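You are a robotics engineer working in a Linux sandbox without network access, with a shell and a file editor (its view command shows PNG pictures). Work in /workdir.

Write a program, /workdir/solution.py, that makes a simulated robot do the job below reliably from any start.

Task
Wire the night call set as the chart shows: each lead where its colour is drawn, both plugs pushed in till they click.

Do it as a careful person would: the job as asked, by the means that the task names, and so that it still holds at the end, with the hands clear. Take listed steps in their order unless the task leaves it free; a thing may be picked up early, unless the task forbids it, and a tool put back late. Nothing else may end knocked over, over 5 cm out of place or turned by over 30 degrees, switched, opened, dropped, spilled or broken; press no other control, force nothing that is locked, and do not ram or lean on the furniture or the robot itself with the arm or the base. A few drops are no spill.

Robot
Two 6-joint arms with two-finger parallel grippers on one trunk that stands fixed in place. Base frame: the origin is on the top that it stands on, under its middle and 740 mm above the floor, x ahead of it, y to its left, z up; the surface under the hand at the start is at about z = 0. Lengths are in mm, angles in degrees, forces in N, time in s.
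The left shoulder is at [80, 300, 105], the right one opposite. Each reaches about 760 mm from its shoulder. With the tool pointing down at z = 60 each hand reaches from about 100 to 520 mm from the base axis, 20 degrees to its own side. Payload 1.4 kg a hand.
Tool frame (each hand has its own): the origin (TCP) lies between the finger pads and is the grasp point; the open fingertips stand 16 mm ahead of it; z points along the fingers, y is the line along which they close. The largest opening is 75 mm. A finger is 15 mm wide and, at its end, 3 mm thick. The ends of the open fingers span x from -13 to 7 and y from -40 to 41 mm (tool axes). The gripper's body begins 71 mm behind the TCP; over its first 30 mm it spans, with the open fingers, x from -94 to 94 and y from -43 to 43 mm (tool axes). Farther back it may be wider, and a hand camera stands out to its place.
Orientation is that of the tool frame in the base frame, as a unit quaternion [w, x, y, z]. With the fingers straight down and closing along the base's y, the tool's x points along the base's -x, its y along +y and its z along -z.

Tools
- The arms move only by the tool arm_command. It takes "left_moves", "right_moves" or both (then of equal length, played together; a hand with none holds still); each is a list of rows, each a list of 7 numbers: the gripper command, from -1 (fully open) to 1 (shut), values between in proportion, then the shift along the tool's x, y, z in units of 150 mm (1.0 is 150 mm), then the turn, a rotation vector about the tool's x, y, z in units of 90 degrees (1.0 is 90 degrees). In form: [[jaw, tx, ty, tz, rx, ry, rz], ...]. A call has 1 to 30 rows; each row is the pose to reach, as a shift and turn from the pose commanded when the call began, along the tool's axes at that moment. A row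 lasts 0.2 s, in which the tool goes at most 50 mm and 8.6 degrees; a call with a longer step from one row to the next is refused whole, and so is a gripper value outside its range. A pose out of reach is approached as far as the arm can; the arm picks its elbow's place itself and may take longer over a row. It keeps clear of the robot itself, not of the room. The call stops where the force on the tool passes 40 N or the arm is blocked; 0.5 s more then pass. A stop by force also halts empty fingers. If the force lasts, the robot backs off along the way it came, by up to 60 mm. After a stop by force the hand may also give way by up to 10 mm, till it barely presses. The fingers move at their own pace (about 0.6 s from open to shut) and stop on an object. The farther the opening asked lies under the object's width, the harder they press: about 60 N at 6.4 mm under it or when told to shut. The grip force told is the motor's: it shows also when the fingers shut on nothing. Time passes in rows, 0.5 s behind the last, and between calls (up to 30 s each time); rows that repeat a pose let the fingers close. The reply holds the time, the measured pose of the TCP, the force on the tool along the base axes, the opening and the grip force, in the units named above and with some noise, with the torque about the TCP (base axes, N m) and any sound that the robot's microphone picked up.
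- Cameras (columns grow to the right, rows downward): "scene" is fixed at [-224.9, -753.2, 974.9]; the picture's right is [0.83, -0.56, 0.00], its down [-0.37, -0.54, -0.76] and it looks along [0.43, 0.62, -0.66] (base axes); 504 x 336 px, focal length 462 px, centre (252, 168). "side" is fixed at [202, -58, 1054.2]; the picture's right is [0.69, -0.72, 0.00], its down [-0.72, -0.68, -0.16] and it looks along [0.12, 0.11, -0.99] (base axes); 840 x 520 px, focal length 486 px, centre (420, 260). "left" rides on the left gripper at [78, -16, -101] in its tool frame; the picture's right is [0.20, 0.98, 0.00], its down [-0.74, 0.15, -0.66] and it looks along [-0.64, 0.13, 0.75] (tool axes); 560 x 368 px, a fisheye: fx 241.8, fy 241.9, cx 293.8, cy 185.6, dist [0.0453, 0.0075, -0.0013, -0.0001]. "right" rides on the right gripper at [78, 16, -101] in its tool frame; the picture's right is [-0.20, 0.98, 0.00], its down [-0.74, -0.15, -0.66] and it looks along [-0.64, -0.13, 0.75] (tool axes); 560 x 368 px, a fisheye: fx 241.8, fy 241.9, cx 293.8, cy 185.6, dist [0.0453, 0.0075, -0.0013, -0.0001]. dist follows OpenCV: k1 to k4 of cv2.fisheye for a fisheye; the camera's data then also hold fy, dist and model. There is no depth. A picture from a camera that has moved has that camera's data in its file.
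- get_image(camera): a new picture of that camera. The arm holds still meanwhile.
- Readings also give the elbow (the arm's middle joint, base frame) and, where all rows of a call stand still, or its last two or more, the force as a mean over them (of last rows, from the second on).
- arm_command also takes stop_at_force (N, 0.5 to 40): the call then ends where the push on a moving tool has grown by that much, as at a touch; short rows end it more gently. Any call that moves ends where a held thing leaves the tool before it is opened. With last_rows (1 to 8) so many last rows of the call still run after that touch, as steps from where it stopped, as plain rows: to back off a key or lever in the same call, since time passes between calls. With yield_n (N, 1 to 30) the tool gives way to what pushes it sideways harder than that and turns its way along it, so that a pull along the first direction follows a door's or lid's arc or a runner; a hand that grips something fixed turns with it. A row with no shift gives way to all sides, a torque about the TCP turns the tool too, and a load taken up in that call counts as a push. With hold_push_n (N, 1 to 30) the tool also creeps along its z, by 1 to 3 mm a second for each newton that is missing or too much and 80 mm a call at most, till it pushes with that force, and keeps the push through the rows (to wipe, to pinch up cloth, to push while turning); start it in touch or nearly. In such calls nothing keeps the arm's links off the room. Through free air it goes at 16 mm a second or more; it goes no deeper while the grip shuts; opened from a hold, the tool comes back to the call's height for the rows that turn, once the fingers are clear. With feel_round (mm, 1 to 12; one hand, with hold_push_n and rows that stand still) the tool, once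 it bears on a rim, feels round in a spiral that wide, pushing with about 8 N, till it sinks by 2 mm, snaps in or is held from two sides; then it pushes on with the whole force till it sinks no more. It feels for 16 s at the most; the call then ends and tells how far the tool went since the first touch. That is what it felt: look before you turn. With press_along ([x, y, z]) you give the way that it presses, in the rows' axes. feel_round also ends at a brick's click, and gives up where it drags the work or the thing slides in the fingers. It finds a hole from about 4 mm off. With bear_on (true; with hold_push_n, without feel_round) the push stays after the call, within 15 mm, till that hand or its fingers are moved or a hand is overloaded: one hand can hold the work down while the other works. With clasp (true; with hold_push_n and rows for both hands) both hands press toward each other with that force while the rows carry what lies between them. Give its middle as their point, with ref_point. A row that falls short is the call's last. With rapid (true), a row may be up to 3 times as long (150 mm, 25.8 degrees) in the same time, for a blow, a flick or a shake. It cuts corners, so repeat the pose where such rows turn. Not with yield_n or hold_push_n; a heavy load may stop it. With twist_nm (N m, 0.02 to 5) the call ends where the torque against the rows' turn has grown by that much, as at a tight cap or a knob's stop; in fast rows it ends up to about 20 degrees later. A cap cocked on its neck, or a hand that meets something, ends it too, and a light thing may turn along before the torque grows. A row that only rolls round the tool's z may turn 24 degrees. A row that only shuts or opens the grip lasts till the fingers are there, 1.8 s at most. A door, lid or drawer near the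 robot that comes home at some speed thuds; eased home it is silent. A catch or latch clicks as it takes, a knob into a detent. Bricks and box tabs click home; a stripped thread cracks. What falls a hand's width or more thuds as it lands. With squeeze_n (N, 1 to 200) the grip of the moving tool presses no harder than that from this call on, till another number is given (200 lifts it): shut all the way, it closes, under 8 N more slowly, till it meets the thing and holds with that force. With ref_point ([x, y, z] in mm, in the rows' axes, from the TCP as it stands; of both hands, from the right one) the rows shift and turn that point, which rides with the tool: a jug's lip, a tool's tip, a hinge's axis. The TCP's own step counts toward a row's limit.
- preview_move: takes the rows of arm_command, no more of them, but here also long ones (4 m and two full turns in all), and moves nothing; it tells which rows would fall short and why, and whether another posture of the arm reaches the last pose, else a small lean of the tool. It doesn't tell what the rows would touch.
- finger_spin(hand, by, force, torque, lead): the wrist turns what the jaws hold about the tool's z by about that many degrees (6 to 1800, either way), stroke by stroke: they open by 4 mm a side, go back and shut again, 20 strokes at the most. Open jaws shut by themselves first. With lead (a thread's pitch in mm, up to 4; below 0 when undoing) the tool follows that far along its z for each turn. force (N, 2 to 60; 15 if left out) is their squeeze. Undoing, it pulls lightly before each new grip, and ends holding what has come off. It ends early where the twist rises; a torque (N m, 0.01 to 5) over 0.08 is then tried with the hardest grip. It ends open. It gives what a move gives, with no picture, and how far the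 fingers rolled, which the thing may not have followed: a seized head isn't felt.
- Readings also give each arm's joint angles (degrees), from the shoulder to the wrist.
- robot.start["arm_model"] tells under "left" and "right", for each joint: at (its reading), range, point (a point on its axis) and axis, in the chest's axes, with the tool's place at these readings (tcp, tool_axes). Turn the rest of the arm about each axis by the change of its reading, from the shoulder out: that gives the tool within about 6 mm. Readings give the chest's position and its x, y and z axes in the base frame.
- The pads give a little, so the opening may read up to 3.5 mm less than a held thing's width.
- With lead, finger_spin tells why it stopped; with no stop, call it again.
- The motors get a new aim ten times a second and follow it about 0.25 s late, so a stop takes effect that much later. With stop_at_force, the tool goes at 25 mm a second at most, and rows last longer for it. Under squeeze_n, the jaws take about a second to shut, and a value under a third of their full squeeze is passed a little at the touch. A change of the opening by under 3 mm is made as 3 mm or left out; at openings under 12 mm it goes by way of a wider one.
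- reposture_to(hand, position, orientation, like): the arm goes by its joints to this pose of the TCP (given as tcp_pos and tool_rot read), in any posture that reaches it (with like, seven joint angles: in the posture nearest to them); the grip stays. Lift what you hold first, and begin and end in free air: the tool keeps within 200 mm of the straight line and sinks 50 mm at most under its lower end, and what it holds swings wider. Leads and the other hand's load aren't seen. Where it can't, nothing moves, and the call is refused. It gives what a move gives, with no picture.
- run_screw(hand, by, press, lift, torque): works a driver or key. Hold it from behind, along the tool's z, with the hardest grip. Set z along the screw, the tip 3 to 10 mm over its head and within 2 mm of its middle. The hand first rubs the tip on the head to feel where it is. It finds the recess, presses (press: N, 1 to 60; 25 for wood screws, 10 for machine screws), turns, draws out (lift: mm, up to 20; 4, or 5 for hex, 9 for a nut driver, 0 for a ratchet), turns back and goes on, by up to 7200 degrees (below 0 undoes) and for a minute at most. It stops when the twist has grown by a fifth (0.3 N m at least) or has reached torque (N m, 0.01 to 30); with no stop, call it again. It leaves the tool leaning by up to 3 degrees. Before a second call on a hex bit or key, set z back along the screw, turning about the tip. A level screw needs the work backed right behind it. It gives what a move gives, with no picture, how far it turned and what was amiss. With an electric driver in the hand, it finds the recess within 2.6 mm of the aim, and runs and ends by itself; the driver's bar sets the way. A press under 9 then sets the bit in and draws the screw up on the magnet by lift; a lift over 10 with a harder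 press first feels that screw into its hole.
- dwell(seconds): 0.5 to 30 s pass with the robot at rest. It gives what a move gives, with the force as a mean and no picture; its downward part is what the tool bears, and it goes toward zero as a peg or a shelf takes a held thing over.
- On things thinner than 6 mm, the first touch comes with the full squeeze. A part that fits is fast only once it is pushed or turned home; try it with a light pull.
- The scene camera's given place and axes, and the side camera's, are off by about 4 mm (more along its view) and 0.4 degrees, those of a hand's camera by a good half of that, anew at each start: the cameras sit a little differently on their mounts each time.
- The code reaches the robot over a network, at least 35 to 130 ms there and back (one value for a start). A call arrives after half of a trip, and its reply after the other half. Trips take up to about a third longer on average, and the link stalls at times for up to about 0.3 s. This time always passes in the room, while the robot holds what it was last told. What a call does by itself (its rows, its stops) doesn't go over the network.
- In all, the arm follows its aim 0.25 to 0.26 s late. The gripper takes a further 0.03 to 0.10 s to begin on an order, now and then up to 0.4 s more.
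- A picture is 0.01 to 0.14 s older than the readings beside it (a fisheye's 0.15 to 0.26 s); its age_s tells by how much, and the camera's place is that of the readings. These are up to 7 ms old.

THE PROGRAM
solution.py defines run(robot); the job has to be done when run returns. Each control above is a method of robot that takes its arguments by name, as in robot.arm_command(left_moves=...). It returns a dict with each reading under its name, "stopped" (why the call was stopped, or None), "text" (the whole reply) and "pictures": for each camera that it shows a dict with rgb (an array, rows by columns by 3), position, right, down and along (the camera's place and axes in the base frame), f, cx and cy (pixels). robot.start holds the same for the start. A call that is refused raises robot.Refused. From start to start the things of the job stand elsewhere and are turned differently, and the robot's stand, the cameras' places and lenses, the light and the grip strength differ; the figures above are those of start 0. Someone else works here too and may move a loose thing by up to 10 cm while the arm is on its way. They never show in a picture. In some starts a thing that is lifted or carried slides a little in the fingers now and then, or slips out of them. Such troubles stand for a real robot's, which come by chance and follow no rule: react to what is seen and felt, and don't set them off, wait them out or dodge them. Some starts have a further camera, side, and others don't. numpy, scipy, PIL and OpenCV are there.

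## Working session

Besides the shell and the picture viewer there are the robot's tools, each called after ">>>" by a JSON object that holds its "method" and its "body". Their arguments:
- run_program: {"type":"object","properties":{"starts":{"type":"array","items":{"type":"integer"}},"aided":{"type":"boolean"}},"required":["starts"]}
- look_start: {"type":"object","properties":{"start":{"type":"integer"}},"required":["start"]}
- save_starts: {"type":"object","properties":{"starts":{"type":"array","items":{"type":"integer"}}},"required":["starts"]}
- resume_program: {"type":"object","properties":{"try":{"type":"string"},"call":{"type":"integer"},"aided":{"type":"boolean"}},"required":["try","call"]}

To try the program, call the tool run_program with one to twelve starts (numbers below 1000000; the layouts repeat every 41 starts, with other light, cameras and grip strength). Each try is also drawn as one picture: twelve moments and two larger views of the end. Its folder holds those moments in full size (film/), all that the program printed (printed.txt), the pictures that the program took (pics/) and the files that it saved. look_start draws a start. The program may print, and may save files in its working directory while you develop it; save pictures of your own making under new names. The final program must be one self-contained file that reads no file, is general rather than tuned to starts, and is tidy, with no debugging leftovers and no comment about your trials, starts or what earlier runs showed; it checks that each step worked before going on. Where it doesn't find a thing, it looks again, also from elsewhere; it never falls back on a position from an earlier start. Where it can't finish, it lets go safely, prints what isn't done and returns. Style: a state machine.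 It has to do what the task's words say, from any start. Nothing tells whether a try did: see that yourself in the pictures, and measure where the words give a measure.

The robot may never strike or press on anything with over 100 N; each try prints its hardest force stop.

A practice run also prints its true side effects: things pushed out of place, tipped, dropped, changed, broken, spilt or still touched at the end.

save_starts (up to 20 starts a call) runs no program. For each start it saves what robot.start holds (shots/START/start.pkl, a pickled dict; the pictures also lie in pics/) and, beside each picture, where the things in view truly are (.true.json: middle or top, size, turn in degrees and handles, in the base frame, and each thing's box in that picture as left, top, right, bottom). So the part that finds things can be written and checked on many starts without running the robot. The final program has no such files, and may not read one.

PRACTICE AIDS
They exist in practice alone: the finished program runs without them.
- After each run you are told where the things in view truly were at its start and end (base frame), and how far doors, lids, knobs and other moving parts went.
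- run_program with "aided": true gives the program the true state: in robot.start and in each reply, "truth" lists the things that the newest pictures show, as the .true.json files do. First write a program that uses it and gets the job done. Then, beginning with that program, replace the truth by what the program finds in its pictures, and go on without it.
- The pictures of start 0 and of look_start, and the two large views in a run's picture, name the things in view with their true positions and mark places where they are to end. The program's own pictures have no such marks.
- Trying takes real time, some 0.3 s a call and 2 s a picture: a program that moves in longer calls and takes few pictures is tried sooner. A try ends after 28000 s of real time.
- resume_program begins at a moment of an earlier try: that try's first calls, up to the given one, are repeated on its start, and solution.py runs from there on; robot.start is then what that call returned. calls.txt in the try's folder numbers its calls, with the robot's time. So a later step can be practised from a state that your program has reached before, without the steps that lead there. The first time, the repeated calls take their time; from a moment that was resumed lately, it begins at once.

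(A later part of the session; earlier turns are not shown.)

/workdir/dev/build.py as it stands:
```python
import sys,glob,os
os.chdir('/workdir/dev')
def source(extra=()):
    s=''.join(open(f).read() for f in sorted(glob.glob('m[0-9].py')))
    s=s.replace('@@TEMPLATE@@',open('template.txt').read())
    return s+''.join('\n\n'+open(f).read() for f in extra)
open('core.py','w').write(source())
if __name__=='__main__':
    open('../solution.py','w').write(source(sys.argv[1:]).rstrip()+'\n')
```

View /tmp/a.png

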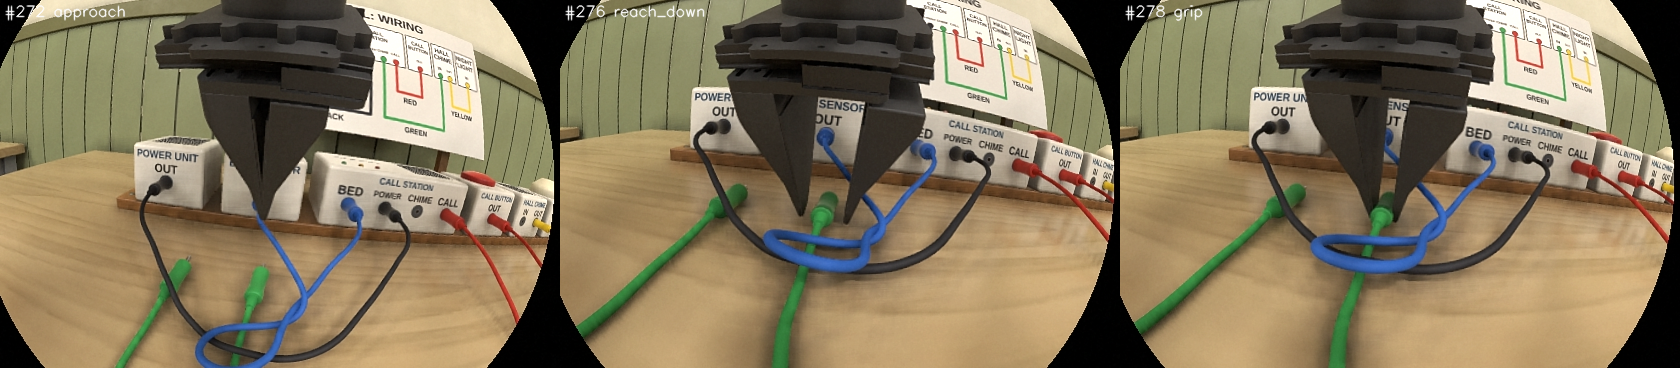

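```bash
cd /workdir/dev; ./tr.sh 017_start10 | cut -c1-260 | grep -v -e ' look ' -e ' lean ' | head -150; cat tl.py; cat tr.sh
```

```text
#2 t10 survey: bla(-78,11,12) bla(-64,-55,11) blu(-171,-66,4) blu(-187,-139,0) gre(-103,261,-2) gre(-106,194,-2) red(-106,77,1) red(-107,145,0) yel(-78,-145,-1) yel(-79,-213,-1)
#10 t15 choose: right yellow(-79,-213,-1) runup 0 way 0 roll 38 -> 9
#10 t20 approach: [ -78.9 -213. ] yaw 0.5 fit 0.97 cord 1.00 runup 0 way 0 pull 0
#16 t26 grip: held [ 0.8 0. -0.8 0. 0.2 0. ] w 10.7
#35 t54 survey: bla(-64,-55,11) bla(-78,11,12) blu(-170,-66,4) blu(-187,-140,0) gre(-103,262,-2) gre(-106,194,-2) red(-106,77,1) red(-107,145,0) yel(-74,-144,33)
#41 t54 choose: right yellow(-74,-144,33) runup 0 way 0 roll 38 -> 8
#41 t59 approach: [ -74.8 -145.1] yaw 34.5 fit 0.97 cord 1.00 runup 0 way 0 pull 0
#47 t65 grip: held [ 0.6 0. -0.6 0. -0.2 0. ] w 10.7
#64 t92 survey: bla(-78,10,12) bla(-64,-55,11) blu(-187,-140,0) blu(-170,-66,4) gre(-103,261,-2) gre(-106,194,-2) red(-106,77,0) red(-107,145,0)
#70 t92 choose: left red(-106,77,0) runup 0 way 0 roll -38 -> 6
#70 t97 approach: [-106.5 77.4] yaw 0.1 fit 0.98 cord 1.00 runup 0 way 0 pull 0
#76 t103 grip: held [ 0.3 0. -0.9 0. 0.1 0. ] w 14.1
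#98 t136 survey: bla(-64,-56,11) bla(-78,11,12) blu(-170,-66,3) blu(-187,-140,0) gre(-103,262,-2) gre(-106,194,-2) red(-102,128,60)
#104 t136 choose: right red(-102,128,60) runup 0 way 0 roll 38 -> 5
#104 t141 approach: [-103.2 127.7] yaw 60.7 fit 0.98 cord 1.00 runup 0 way 0 pull 0
#110 t147 grip: held [ 0.2 0. -0.2 0. 0. 0. ] w 13.7
#134 t184 survey: bla(-64,-55,11) bla(-78,10,12) blu(-187,-140,0) blu(-170,-66,5) gre(-103,262,-2) gre(-106,194,-2)
#140 t184 choose: right blue(-187,-140,0) runup 0 way 0 roll 38 -> 2
#140 t188 approach: [-187.5 -139.9] yaw 1.3 fit 0.98 cord 1.00 runup 0 way 0 pull 0
#146 t194 grip: held [-1.2 0. -1. 0. 0.4 0. ] w 13.7
#167 t226 survey: bla(-64,-55,12) bla(-78,10,12) blu(-153,-44,-87) gre(-103,262,-2) gre(-106,194,-2)
#173 t226 choose: left blue(-153,-44,-87) runup 0 way 0 roll -38 -> 1
#173 t232 approach: [-153.6 -46.9] yaw -85.2 fit 0.98 cord 1.00 runup 0 way 0 pull 0
#179 t238 grip: held [-1. 0. -1.9 0. 0.2 0. ] w 13.7
#202 t272 survey: bla(-64,-55,11) bla(-78,10,10) gre(-103,261,-2) gre(-101,198,-13)
#208 t272 choose: left black(-78,10,10) runup 0 way 1 roll -38 -> 0
#208 t277 approach: [-78.2 10.9] yaw 10.8 fit 0.97 cord 1.00 runup 0 way 1 pull 0
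#214 t282 grip: held [-0.4 0. -1. 0. 0.4 0. ] w 10.7
#233 t312 survey: bla(-93,57,-62) gre(-103,261,-2) gre(-97,203,-13)
#239 t312 choose: left black(-93,57,-62) runup 0 way 1 roll -30 -> 3
#239 t317 approach: [-92.9 57.4] yaw -63.0 fit 0.95 cord 1.00 runup 0 way 1 pull 0
#245 t322 grip: held [-1.5 0. -0.9 0. 0.3 0. ] w 10.7
#264 t352 survey: gre(-103,262,-2) gre(-97,203,-7)
#270 t352 choose: left green(-97,203,-7) runup 0 way 0 roll -38 -> 7
#270 t356 approach: [-97.6 204.1] yaw -8.1 fit 0.99 cord 1.00 runup 0 way 0 pull 22
#276 t363 grip: held [-0.7 0. -0.8 0. 0.1 0. ] w 10.7
 !! stopped in row 20 (left hand): the force on the tool passed its limit at 40 N (the readings are from after the stop); the commanded pose is now the measured one
trouble in carry: stopped in row 20 (left hand): the force on the tool passed its limit at 40 N (the readings are from after the stop); the commanded pose is now the measured one
trouble in lay_down: the left hand is held back
trouble in lay_down: the left hand is held back
 !! heard: thud
#289 t385 survey: gre(-119,257,-7) gre(-126,238,11)
#295 t385 choose: left green(-126,238,11) runup 8 way 21 roll -38 -> 7
#295 t389 approach: [-126. 239.] yaw 11.9 fit 0.96 cord 1.00 runup 8 way 24 pull 0
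#303 t397 grip: held [ 1.1 0. -0.8 0. -0.4 0. ] w 10.7
#324 t430 survey: gre(-130,57,68)
#330 t430 choose: right green(-130,57,68) runup 0 way 0 roll 30 -> 4
#330 t435 approach: [-130.5 58.3] yaw 66.7 fit 0.97 cord 1.00 runup 0 way 0 pull 19
#336 t442 grip: held [-1.2 0. -0.1 0. 0.1 0. ] w 11.1
#355 t470 survey: 
#361 t470 choose: 
All five leads are wired as the chart shows.
#361 t479 finish: 
FILLED [0, 1, 2, 3, 4, 5, 6, 7, 8, 9] troubles 3 rounds 12
import sys
from off import *
def surveys(L):
    ns=sorted(L['snaps']); out={n:[] for n in ns}
    for v,m,r in views(L,['survey']):
        out[max(n for n in ns if n<m['n'])].append(v)
    return out
def mosaic(V, s=0.75, x0=20, x1=-300, y0=400, y1=-380, z=4):
    xs,ys=np.arange(x0,x1,-1/s),np.arange(y0,y1,-1/s)
    P=np.stack(np.broadcast_arrays(xs[:,None],ys[None],float(z)),-1); best=np.full(P.shape[:2],np.inf); im=np.zeros(P.shape,np.float32)
    for v in V:
        px=v.pixels(P); d=np.where(v.sample(v.free,px)>.9,np.linalg.norm(P-v.camera[:3,3],axis=-1),np.inf)
        g=170/np.median(v.rgb[v.free>0][:,0]); k=d<best; im[k]=v.sample(v.rgb,px)[k]*g; best=np.minimum(best,d)
    return np.ascontiguousarray(np.clip(im[...,::-1],0,255).astype(np.uint8))
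if __name__=='__main__':
    L=load(sys.argv[1]); S=surveys(L); sel=[int(a) for a in sys.argv[2:]]
    sheet([text(mosaic(V),'#%d'%n) for n,V in S.items() if V and (not sel or sel[0]<=n<=sel[1])],3)
#!/bin/bash
grep -v "^     l" /workdir/runs/$1/trace.txt | grep -v -E "(carry|align|enter|release|press|lay_down|recover|withdraw|reach_down|begin): $" | grep -v -E "(inspect: |read_chart: \('black', 'blue', 'blue', 'black', 'green', 'red', 'red', 'green', 'yellow', 'yellow'\))" | sed -E 's/ cpu[0-9.]+//; s/ marks \[.*//; s/ roll \S+ sag .*//; s/ f0\.9[0-9]//g; s/behind 0 turned 0 //; s/ +/ /g' | cut -c1-200
```

```bash
cd /workdir/dev; python3 tl.py 017_start10; cat off.py; grep -n "" ../runs/017_start10/calls.txt | sed -n 276,295p | cut -c1-250
```

```text
import build; from core import *; from view import load, sheet
np.set_printoptions(precision=2, suppress=True, linewidth=220)
def views(L, states=None):
    for name,kw,r,m in L['log']:
        if name=='get_image' and 'camera' in m and (states is None or m['state'] in states):
            v=View(r['pictures'][m['hand']], m['hand'], m['angles'], m['opening']); v.set_mount(m['mount']); v.camera=m['camera']; v.marks=m['marks']
            yield v,m,r
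def bgr(v, gain=1.0): return np.ascontiguousarray(np.clip(v.rgb[:,:,::-1]*gain,0,255).astype(np.uint8))
def flip(im): return np.ascontiguousarray(im[::-1,::-1])
def text(im, s): cv2.putText(im,s,(4,16),0,0.5,(255,255,255),1,cv2.LINE_AA); return im
def crop_held(v, held, colour, Z=5, half=(34,46), gain=1.4, extra=()):
    k=KINDS[colour]; c=np.round(v.pixels(np.array([-4.,0,16]), v.mount)).astype(int)
    x0,y0=c[0]-half[0],c[1]-half[1]
    im=cv2.resize(bgr(v,gain)[y0:y0+2*half[1],x0:x0+2*half[0]],None,fx=Z,fy=Z,interpolation=cv2.INTER_CUBIC)
    for H,col in ((held,(255,255,255)),)+tuple(extra):
      if H is not None:
        for rings in (k.grip,k.boot,k.rings((k.half,2.5),(k.tip,2.5))):
            cv2.polylines(im,[cv2.convexHull(((v.pixels(apply(H,rings),v.mount)+.5-[x0,y0])*Z).astype(np.int32))],True,col,1)
    return flip(im)
COL=dict(black=(255,255,255),blue=(255,80,0),green=(0,220,0),red=(0,0,255),yellow=(0,230,230))
def share_im(T):
    return np.clip(sum(T.shares[c][...,None]*np.array(COL[c]) for c in COL)*(0.3+0.7*T.view.free[...,None]),0,255).astype(np.uint8)
276:276 360.4 s get_image
277:277 361.7 s arm_command
278:278 361.8 s get_image
279:279 363.3 s arm_command
280:280 367.7 s arm_command
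281:281 368.6 s reposture_to
282:282 370.1 s arm_command
283:283 373.1 s arm_command
284:284 373.9 s reposture_to
285:285 374.8 s arm_command
286:286 375.8 s arm_command
287:287 376.6 s reposture_to
288:288 377.8 s arm_command
289:289 379.2 s arm_command
290:290 381.7 s arm_command
291:291 381.8 s get_image
292:292 382.0 s get_image
293:293 384.6 s arm_command
294:294 384.8 s get_image
295:295 385.0 s get_image
```

View /tmp/a.png

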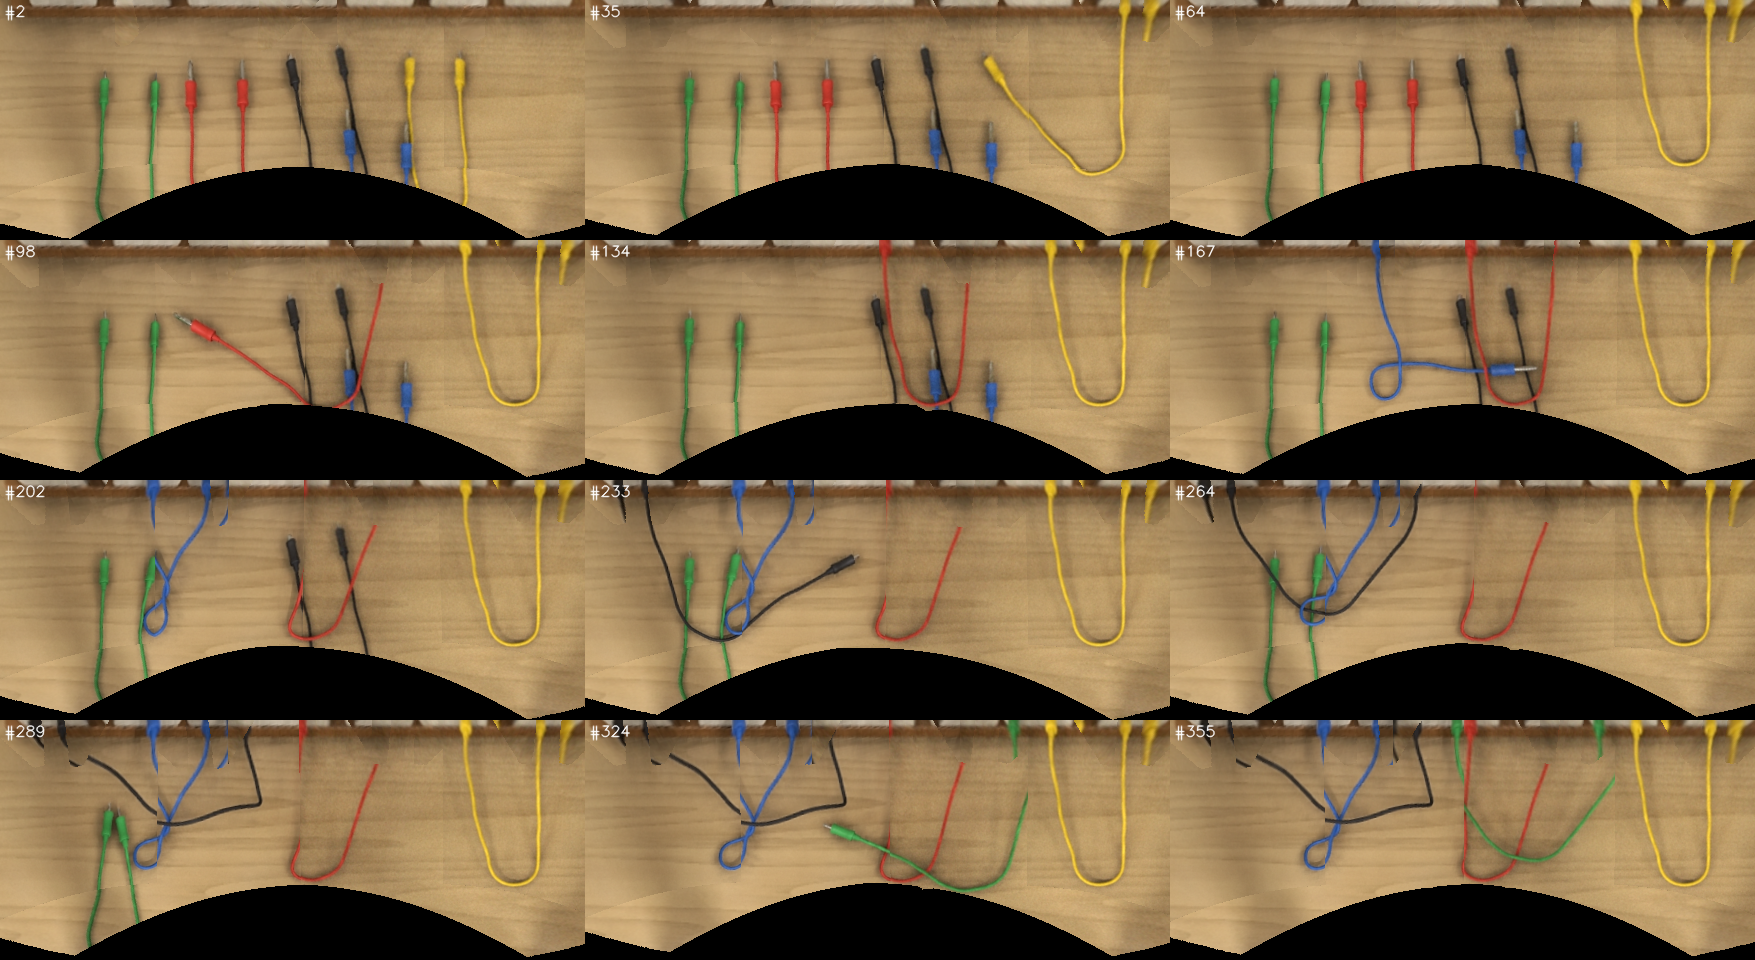

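```bash
cd /workdir/dev; python3 tl.py 017_start16; cp /tmp/a.png /tmp/b.png; python3 tl.py 017_start17; cp /tmp/a.png /tmp/c.png;  python3 tl.py 016_start1; ./tr.sh 017_start16 | grep -E "choose|trouble|!!"; ./tr.sh 017_start17 | grep -E "choose|trouble|!!"; ./tr.sh 016_start1 | grep -E "choose|trouble|!!"
```

```text
#16 t22 choose: right yellow(-175,-279,-20) runup 0 way 0 roll 38 -> 9
#55 t71 choose: right yellow(-122,-204,40) runup 0 way 0 roll 38 -> 8
#94 t120 choose: right red(-121,85,25) runup 0 way 0 roll 38 -> 6
#130 t165 choose: right red(-157,150,65) runup 0 way 0 roll 38 -> 5
#167 t212 choose: left green(-50,130,60) runup 0 way 0 roll -38 -> 7
#204 t258 choose: right green(-101,122,73) runup 0 way 0 roll 30 -> 4
#241 t305 choose: right blue(-169,-158,21) runup 0 way 0 roll 38 -> 2
#276 t350 choose: left blue(-201,-82,-110) runup 52 way 12 roll -38 -> 1
#318 t407 choose: left black(-157,-10,-91) runup 16 way 1 roll -38 -> 0
#354 t456 choose: left black(-111,-49,-97) runup 24 way 2 roll -30 -> 3
#356 t461 choose: right black(-117,-63,81) runup 52 way 13 roll 30 -> 3
#358 t466 choose: left black(-113,-23,-94) runup 0 way 0 roll -30 -> 3
#360 t470 choose: left black(-116,-65,-92) runup 24 way 5 roll -30 -> 3
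#387 t505 choose: left black(-178,17,-51) runup 32 way 1 roll -30 -> 3
#413 t539 choose: left black(-99,28,-15) runup 16 way 0 roll -30 -> 3
#440 t572 choose: left black(-101,30,-22) runup 24 way 0 roll -30 -> 3
#467 t606 choose: left black(-158,36,-42) runup 0 way 0 roll -30 -> 3
#497 t642 choose: left black(-215,97,-56) runup 0 way 1 roll -30 -> 3
#526 t679 choose: 
FILLED [0, 1, 2, 3, 4, 5, 6, 7, 8, 9] troubles 5 rounds 19
#10 t16 choose: left blue(-171,-92,-13) runup 0 way 0 roll -38 -> 1
#45 t59 choose: left blue(-182,-108,-92) runup 0 way 6 roll -38 -> 2
#82 t110 choose: right yellow(-117,-290,-29) runup 0 way 0 roll 38 -> 9
#115 t151 choose: right yellow(-72,-226,9) runup 0 way 0 roll 38 -> 8
#146 t189 choose: left black(-61,-58,-13) runup 0 way 0 roll -38 -> 0
#179 t230 choose: left black(-128,40,-67) runup 0 way 3 roll -30 -> 3
#209 t270 choose: right red(-113,79,10) runup 0 way 0 roll 38 -> 6
#246 t316 choose: right red(-126,127,63) runup 24 way 1 roll 38 -> 5
#286 t369 choose: left green(-57,264,-15) runup 0 way 0 roll -30 -> 4
#319 t408 choose: left green(-44,156,-6) runup 0 way 0 roll -38 -> 7
#354 t451 choose: 
FILLED [0, 1, 2, 3, 4, 5, 6, 7, 8, 9] troubles 0 rounds 11
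#10 t15 choose: right yellow(-58,-309,2) runup 0 way 0 roll 38 -> 9
#47 t59 choose: right yellow(-61,-241,3) runup 0 way 0 roll 38 -> 8
#80 t99 choose: left blue(-148,-84,-9) runup 16 way 2 roll -38 -> 1
#117 t145 choose: left blue(-161,-112,-83) runup 32 way 4 roll -38 -> 2
#160 t202 choose: left black(-64,-89,0) runup 0 way 0 roll -38 -> 0
#191 t242 choose: left black(-112,41,-65) runup 0 way 0 roll -30 -> 3
#225 t286 choose: left red(-117,94,12) runup 0 way 0 roll -38 -> 6
#265 t336 choose: right red(-132,123,67) runup 16 way 0 roll 38 -> 5
#306 t389 choose: left green(-110,276,-2) runup 16 way 1 roll -38 -> 7
#342 t434 choose: right green(-160,98,85) runup 32 way 7 roll 30 -> 4
trouble in reach_down: the fingers are held off the green lead
#358 t456 choose: right green(-164,107,80) runup 52 way 6 roll 30 -> 4
 !! stopped in row 2 (right hand): the arm was blocked; the commanded pose is now the measured one
#419 t536 choose: right green(-103,69,45) runup 0 way 0 roll 30 -> 4
#449 t574 choose: 
FILLED [0, 1, 2, 3, 4, 5, 6, 7, 8, 9] troubles 2 rounds 13
```

View /tmp/b.png

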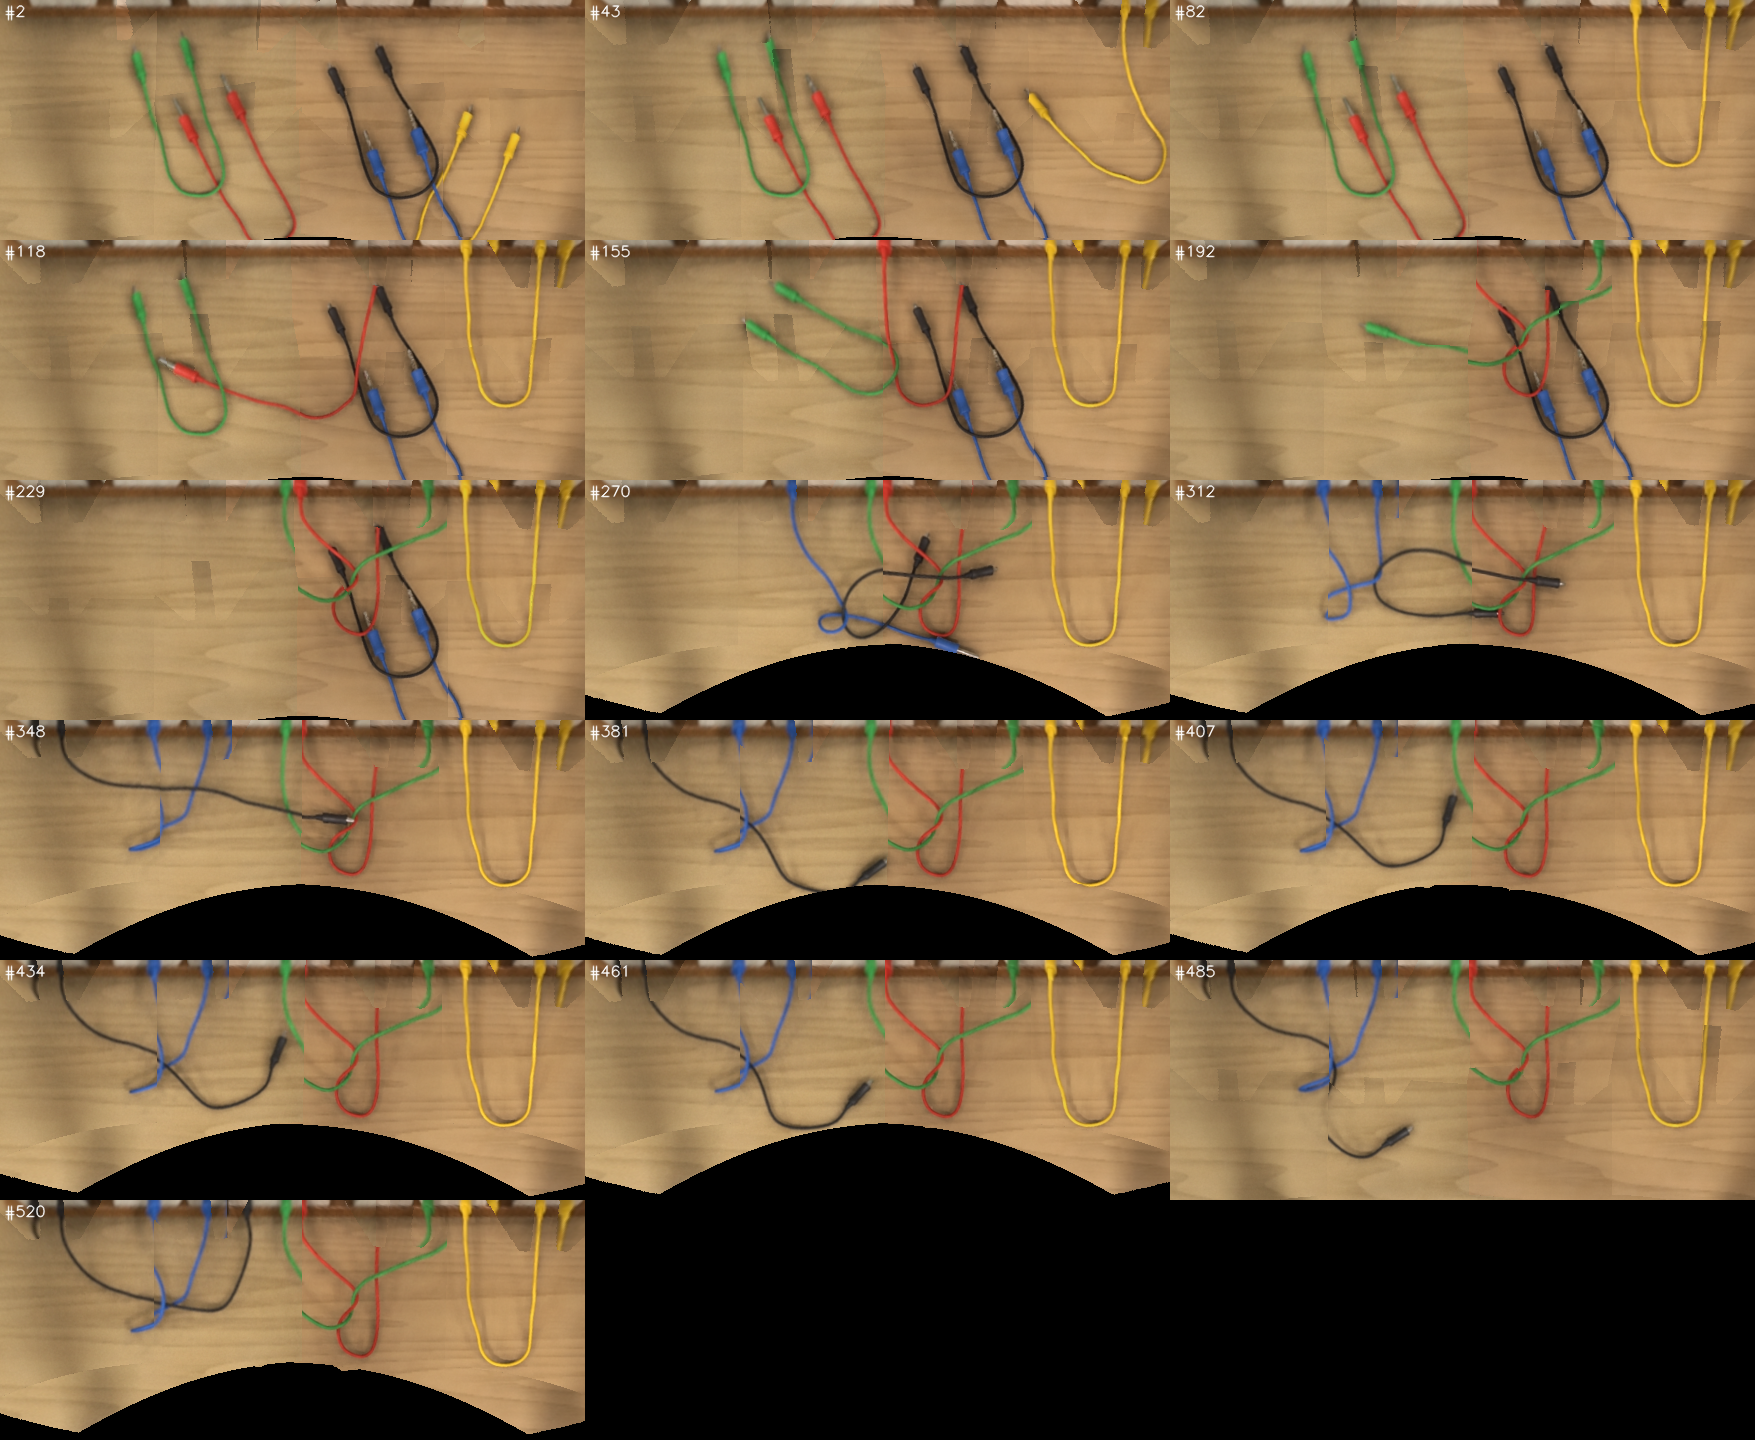

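View /tmp/c.png

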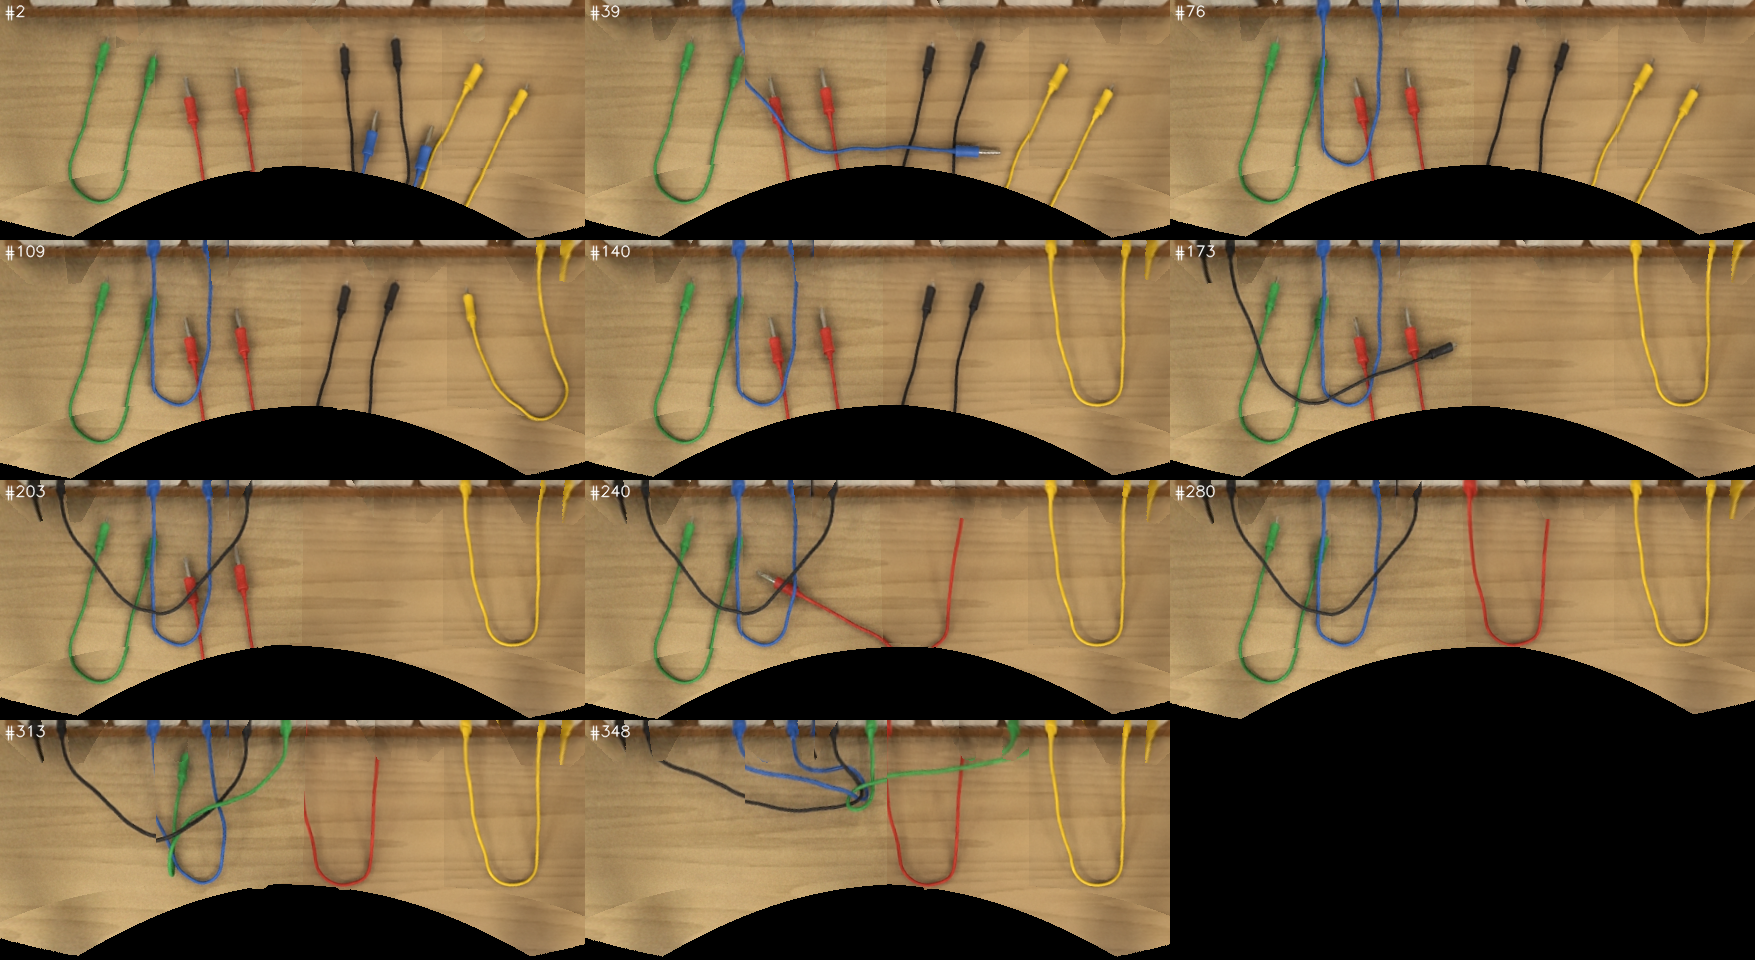

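View /tmp/a.png

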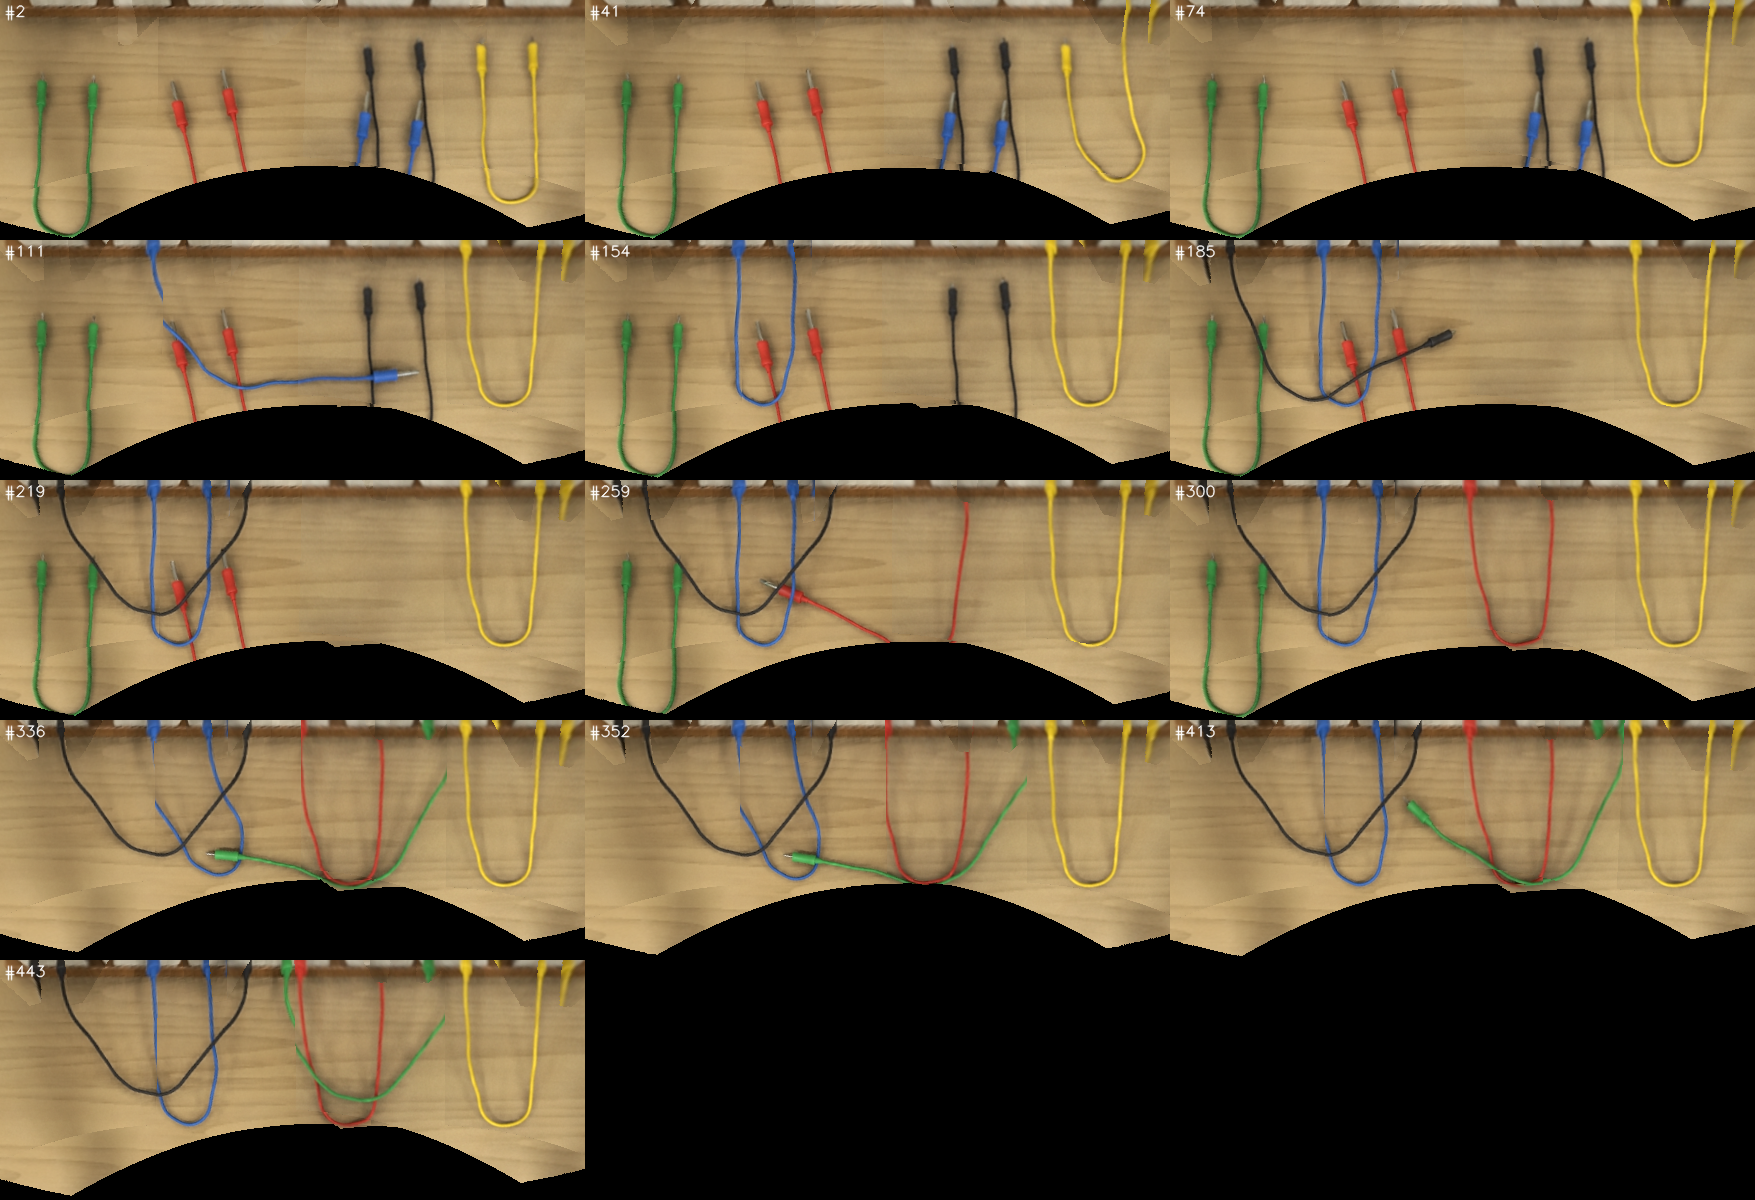

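```bash
cd /workdir/dev; cat hc.py | head -40; sed -n '/#354 /,$p' ../runs/017_start16/trace.txt | grep -E "inspect|trouble|grip:" | cut -c1-230; python3 hc.py 017_start16
```

```text
import sys
from te import *
ims=[]
for run in sys.argv[1:]:
    L=load(run); S=true_set(L); V=list(views(L,['inspect','align']))
    for (v,m,r),(v2,m2,r2) in zip(V,V[1:]):
        if m['state']=='inspect' and m2['state']=='align':
            kd=KINDS[m['colour']]; c=(kd.pin-9)/2; mine=apply(v.tool()@m2['held'],[c,0,0])
            ts=[t for t in plugs_true(r,m['colour']) if np.linalg.norm(apply(inverse(S),t['centre'])-mine)<25]; H=None
            if ts:
                t=ts[0]; yaw=(t['yaw']+90-yaw_of(S)+90)%180-90
                H=inverse(v.tool())@plug_pose(apply(inverse(S),t['centre']),yaw,t['tilt']-90)@plug_pose([-c,0,0],0)
            ims.append(text(crop_held(v,m2['held'],m['colour'],Z=4,half=(30,42),extra=((H,(0,0,255)),)),'%s #%d'%(run[:3],m['n'])))
sheet(ims,7)
#368 t482 cpu0.1 grip: held [ 2.7  0.  -1.5  0.  -0.3  0. ] w 10.8 roll -30 sag [-0.1  0.2  0.  -0.3 -0.1 -0.1]
     look inspect marks 22 tip [17.  16.2 15.3] turn [-30.1  -4.1   0.2] [(array([-10.5,  -4.8,   3.7]), -7)]
#373 t491 cpu0.1 inspect: held [-14.4   0.   -1.6   0.   -0.3   0. ] w 10.8 roll None sag [ 0.   0.   0.  -0.4 -0.1  0. ]
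trouble in inspect: the plug sits askew in the fingers
#395 t518 cpu0.2 grip: held [ 1.5  0.  -2.   0.   0.1  0. ] w 10.8 roll -30 sag [-0.  -0.   0.1 -0.4  0.   0. ]
     look inspect marks 20 tip [ 1.8 13.9  2.9] turn [-30.   -0.6  -0.1] [(array([ 4.8, -4.8,  3.7]), 9)]
#399 t526 cpu0.1 inspect: held [  0.2   0.    1.2   0.  -12.8   0. ] w 10.8 roll None sag [ 0.   0.   0.  -0.5  0.1  0. ]
trouble in inspect: the plug sits askew in the fingers
#421 t552 cpu0.1 grip: held [ 2.5  0.  -1.3  0.  -0.3  0. ] w 10.8 roll -30 sag [-0.1  0.3 -0.1 -0.5 -0.1 -0.1]
     look inspect marks 20 tip [ 1.2 13.5  4. ] turn [-30.3  -1.   -0.3] [(array([ 5.4, -4.3,  2.9]), 9)]
#426 t559 cpu0.1 inspect: held [  1.7   0.    1.    0.  -12.7   0. ] w 10.8 roll None sag [-0.   0.1  0.1 -0.6 -0.2  0. ]
trouble in inspect: the plug sits askew in the fingers
#448 t586 cpu0.1 grip: held [ 1.4  0.  -2.1  0.  -0.2  0. ] w 10.8 roll -30 sag [-0.   0.1 -0.2 -0.   0.1  0. ]
     look inspect marks 20 tip [ 1.9 12.   4.1] turn [-30.   -0.6  -0.2] [(array([ 4.7, -4.9,  3.7]), 9)]
#453 t593 cpu0.1 inspect: held [ -0.1   0.    0.4   0.  -12.6   0. ] w 10.8 roll None sag [ 0.1  0.2 -0.2 -0.3  0.1  0. ]
trouble in inspect: the plug sits askew in the fingers
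#473 t616 cpu0.1 grip: held [ 0.5  0.  -0.7  0.  -0.1  0. ] w 11.5 roll -30 sag [ 0.2  0.   0.  -0.5 -0.  -0. ]
     look inspect marks 20 tip [ 3.4 13.5  4.8] turn [-30.2  -1.4  -0.3] [(array([ 3.2, -4.3,  3.3]), 10)]
#477 t623 cpu0.1 inspect: held [ -2.4   0.    1.8   0.  -12.5   0. ] w 10.8 roll None sag [ 0.1  0.1  0.  -0.7 -0.  -0.1]
trouble in inspect: the plug sits askew in the fingers
#503 t653 cpu0.1 grip: held [ 1.3  0.  -0.7  0.   0.   0. ] w 10.8 roll -30 sag [-0.1 -0.1  0.1 -0.6 -0.3 -0.2]
     look inspect marks 19 tip [-1.7 12.7  1.1] turn [-30.3  -0.2  -0.1] [(array([ 8.5, -5.5,  1.6]), 0)]
#507 t662 cpu0.1 inspect: held [ 3.   0.  -0.2  0.   1.   0. ] w 10.5 roll -30 sag [ 0.  -0.   0.1 -0.6 -0.2  0. ]
FILLED [0, 1, 2, 3, 4, 5, 6, 7, 8, 9] troubles 5 rounds 19
```

View /tmp/a.png

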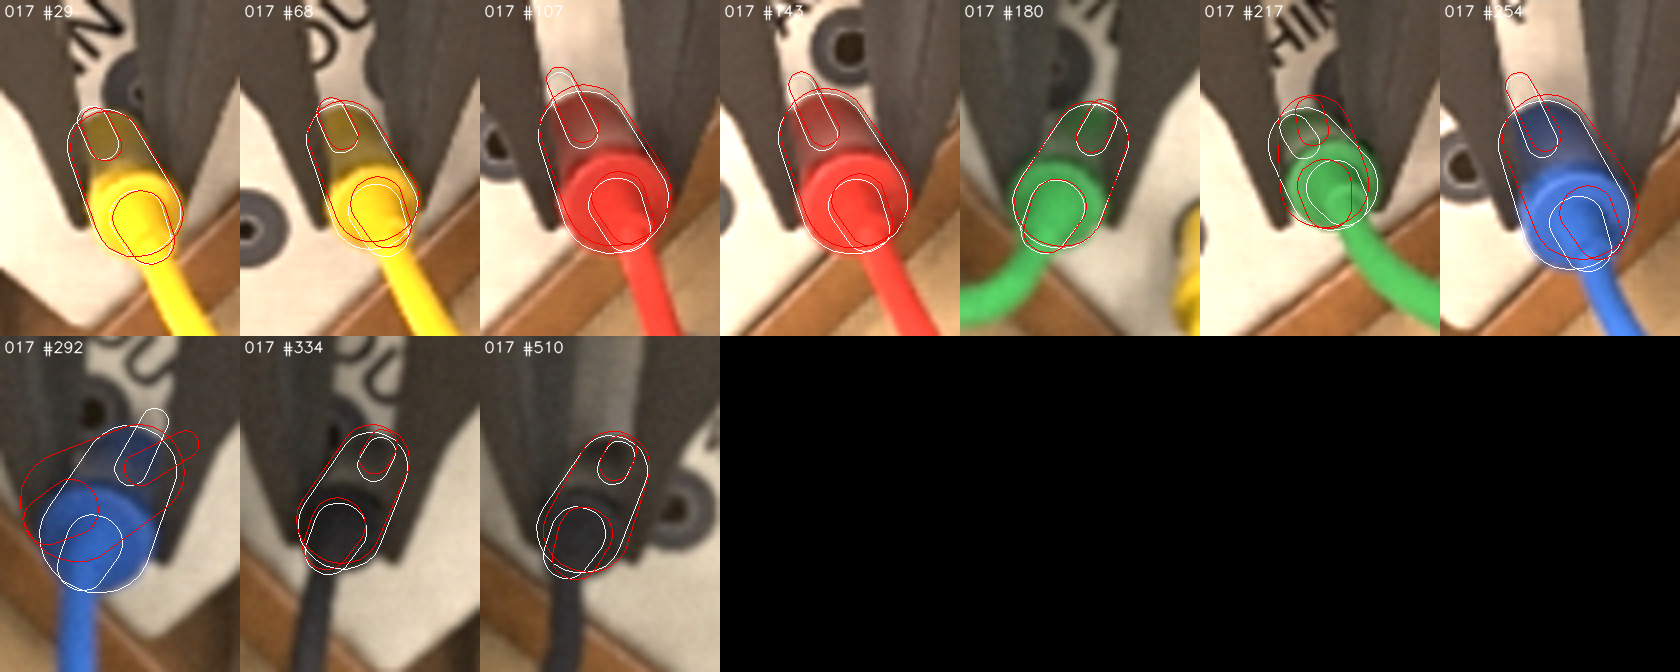

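```bash
cd /workdir/dev; mkdir -p old/v17; cp m?.py dbg.py old/v17/; cat ed.py; cat t29.py; cat build.py; cat core.py | head -5; cat view.py | head -30
```

```text
def sub(f,a,b,n=1):
    s=open(f).read(); assert s.count(a)>=1,(f,a); assert n==0 or s.count(a)==n,(f,a,s.count(a)); open(f,'w').write(s.replace(a,b))
def between(f,a,b,new):
    s=open(f).read(); i=s.index(a); j=s.index(b,i+1); open(f,'w').write(s[:i]+new+s[j:])
import sys,time
from off import *
from tl import surveys
WIRING=('black','blue','blue','black','green','red','red','green','yellow','yellow')
def job_at(L,n,V):
    class R: start=L['log'][0][2]
    job=Job(R); snap=L['snaps'][n]
    job.rig.calibration.__dict__.update(snap['cal'])
    for name,kw,r,m in L['log']:
        if m.get('n',0)>n and 'set' in m and m['marks']: job.rig.calibration.state[:6]=to_twist(m['set']); break
    job.filled=set(snap['filled']); job.wiring=WIRING
    job.tabletops=[Tabletop(v) for v in V if v.marks]
    seen=distinct([p for t in job.tabletops for p in t.plugs(filter(job.missing,KINDS))])
    job.plugs=[p for c in KINDS for p in [p for p in seen if p.colour==c][:job.missing(c)]]
    return job
def desc(e): return '%s %s(%d,%d,%d) behind %d turned %d runup %d roll %s -> %s' % (e.hand, e.plug.colour, *e.plug.position[:2], e.plug.yaw, e.behind, e.turned, e.run_up, e.roll, e.socket if e.spot is None else (e.spot[:2,3], round(yaw_of(e.spot))))
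if __name__=='__main__':
    L=load(sys.argv[1]); S=surveys(L)
    for n,V in S.items():
        if not V or (len(sys.argv)>2 and str(n) not in sys.argv[2:]): continue
        job=job_at(L,n,V)
        if len(job.filled)==10: continue
        t=time.process_time(); P=job.planner()
        e=P.reseating(); print('#',n,sorted(job.filled),' '.join('%s(%d,%d,%d)' % (p.colour[:3], *p.position[:2], p.yaw) for p in job.plugs), 'RESEAT' if e else '')
        e=P.choose(); print('    %.1fs'%(time.process_time()-t), e and desc(e), e and e.pull(job.tabletops))
        if len(sys.argv)>2:
            print([[P.roll_at(h,s) for s in range(10)] for h in HANDS])
            for c,e in sorted((w for p in job.plugs for w in P.ways(p)),key=lambda w:w[0])[:25]: print('      %.1f'%c,desc(e))
import sys,glob,os
os.chdir('/workdir/dev')
def source(extra=()):
    s=''.join(open(f).read() for f in sorted(glob.glob('m[0-9].py')))
    s=s.replace('@@TEMPLATE@@',open('template.txt').read())
    return s+''.join('\n\n'+open(f).read() for f in extra)
open('core.py','w').write(source())
if __name__=='__main__':
    open('../solution.py','w').write(source(sys.argv[1:]).rstrip()+'\n')
"""Wire the night call set: five leads, ten plugs, as the chart shows."""
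import base64
import copy
import zlib

import pickle, cv2, numpy as np, sys
def load(run):
    return pickle.load(open(f'/workdir/runs/{run}/log.pkl','rb'))
def up(e):
    im=e[2]['rgb'][:,:,::-1]
    return np.ascontiguousarray(im[::-1,::-1] if e[1] in('left','right') else im)
def sheet(ims,cols,out='/tmp/a.png',f=1):
    h=max(i.shape[0] for i in ims); w=max(i.shape[1] for i in ims)
    rows=(len(ims)+cols-1)//cols
    S=np.zeros((rows*h,cols*w,3),np.uint8)
    for k,i in enumerate(ims):
        S[k//cols*h:k//cols*h+i.shape[0],k%cols*w:k%cols*w+i.shape[1]]=i
    if f!=1: S=cv2.resize(S,None,fx=f,fy=f,interpolation=cv2.INTER_CUBIC if f>1 else cv2.INTER_AREA)
    cv2.imwrite(out,S)
```

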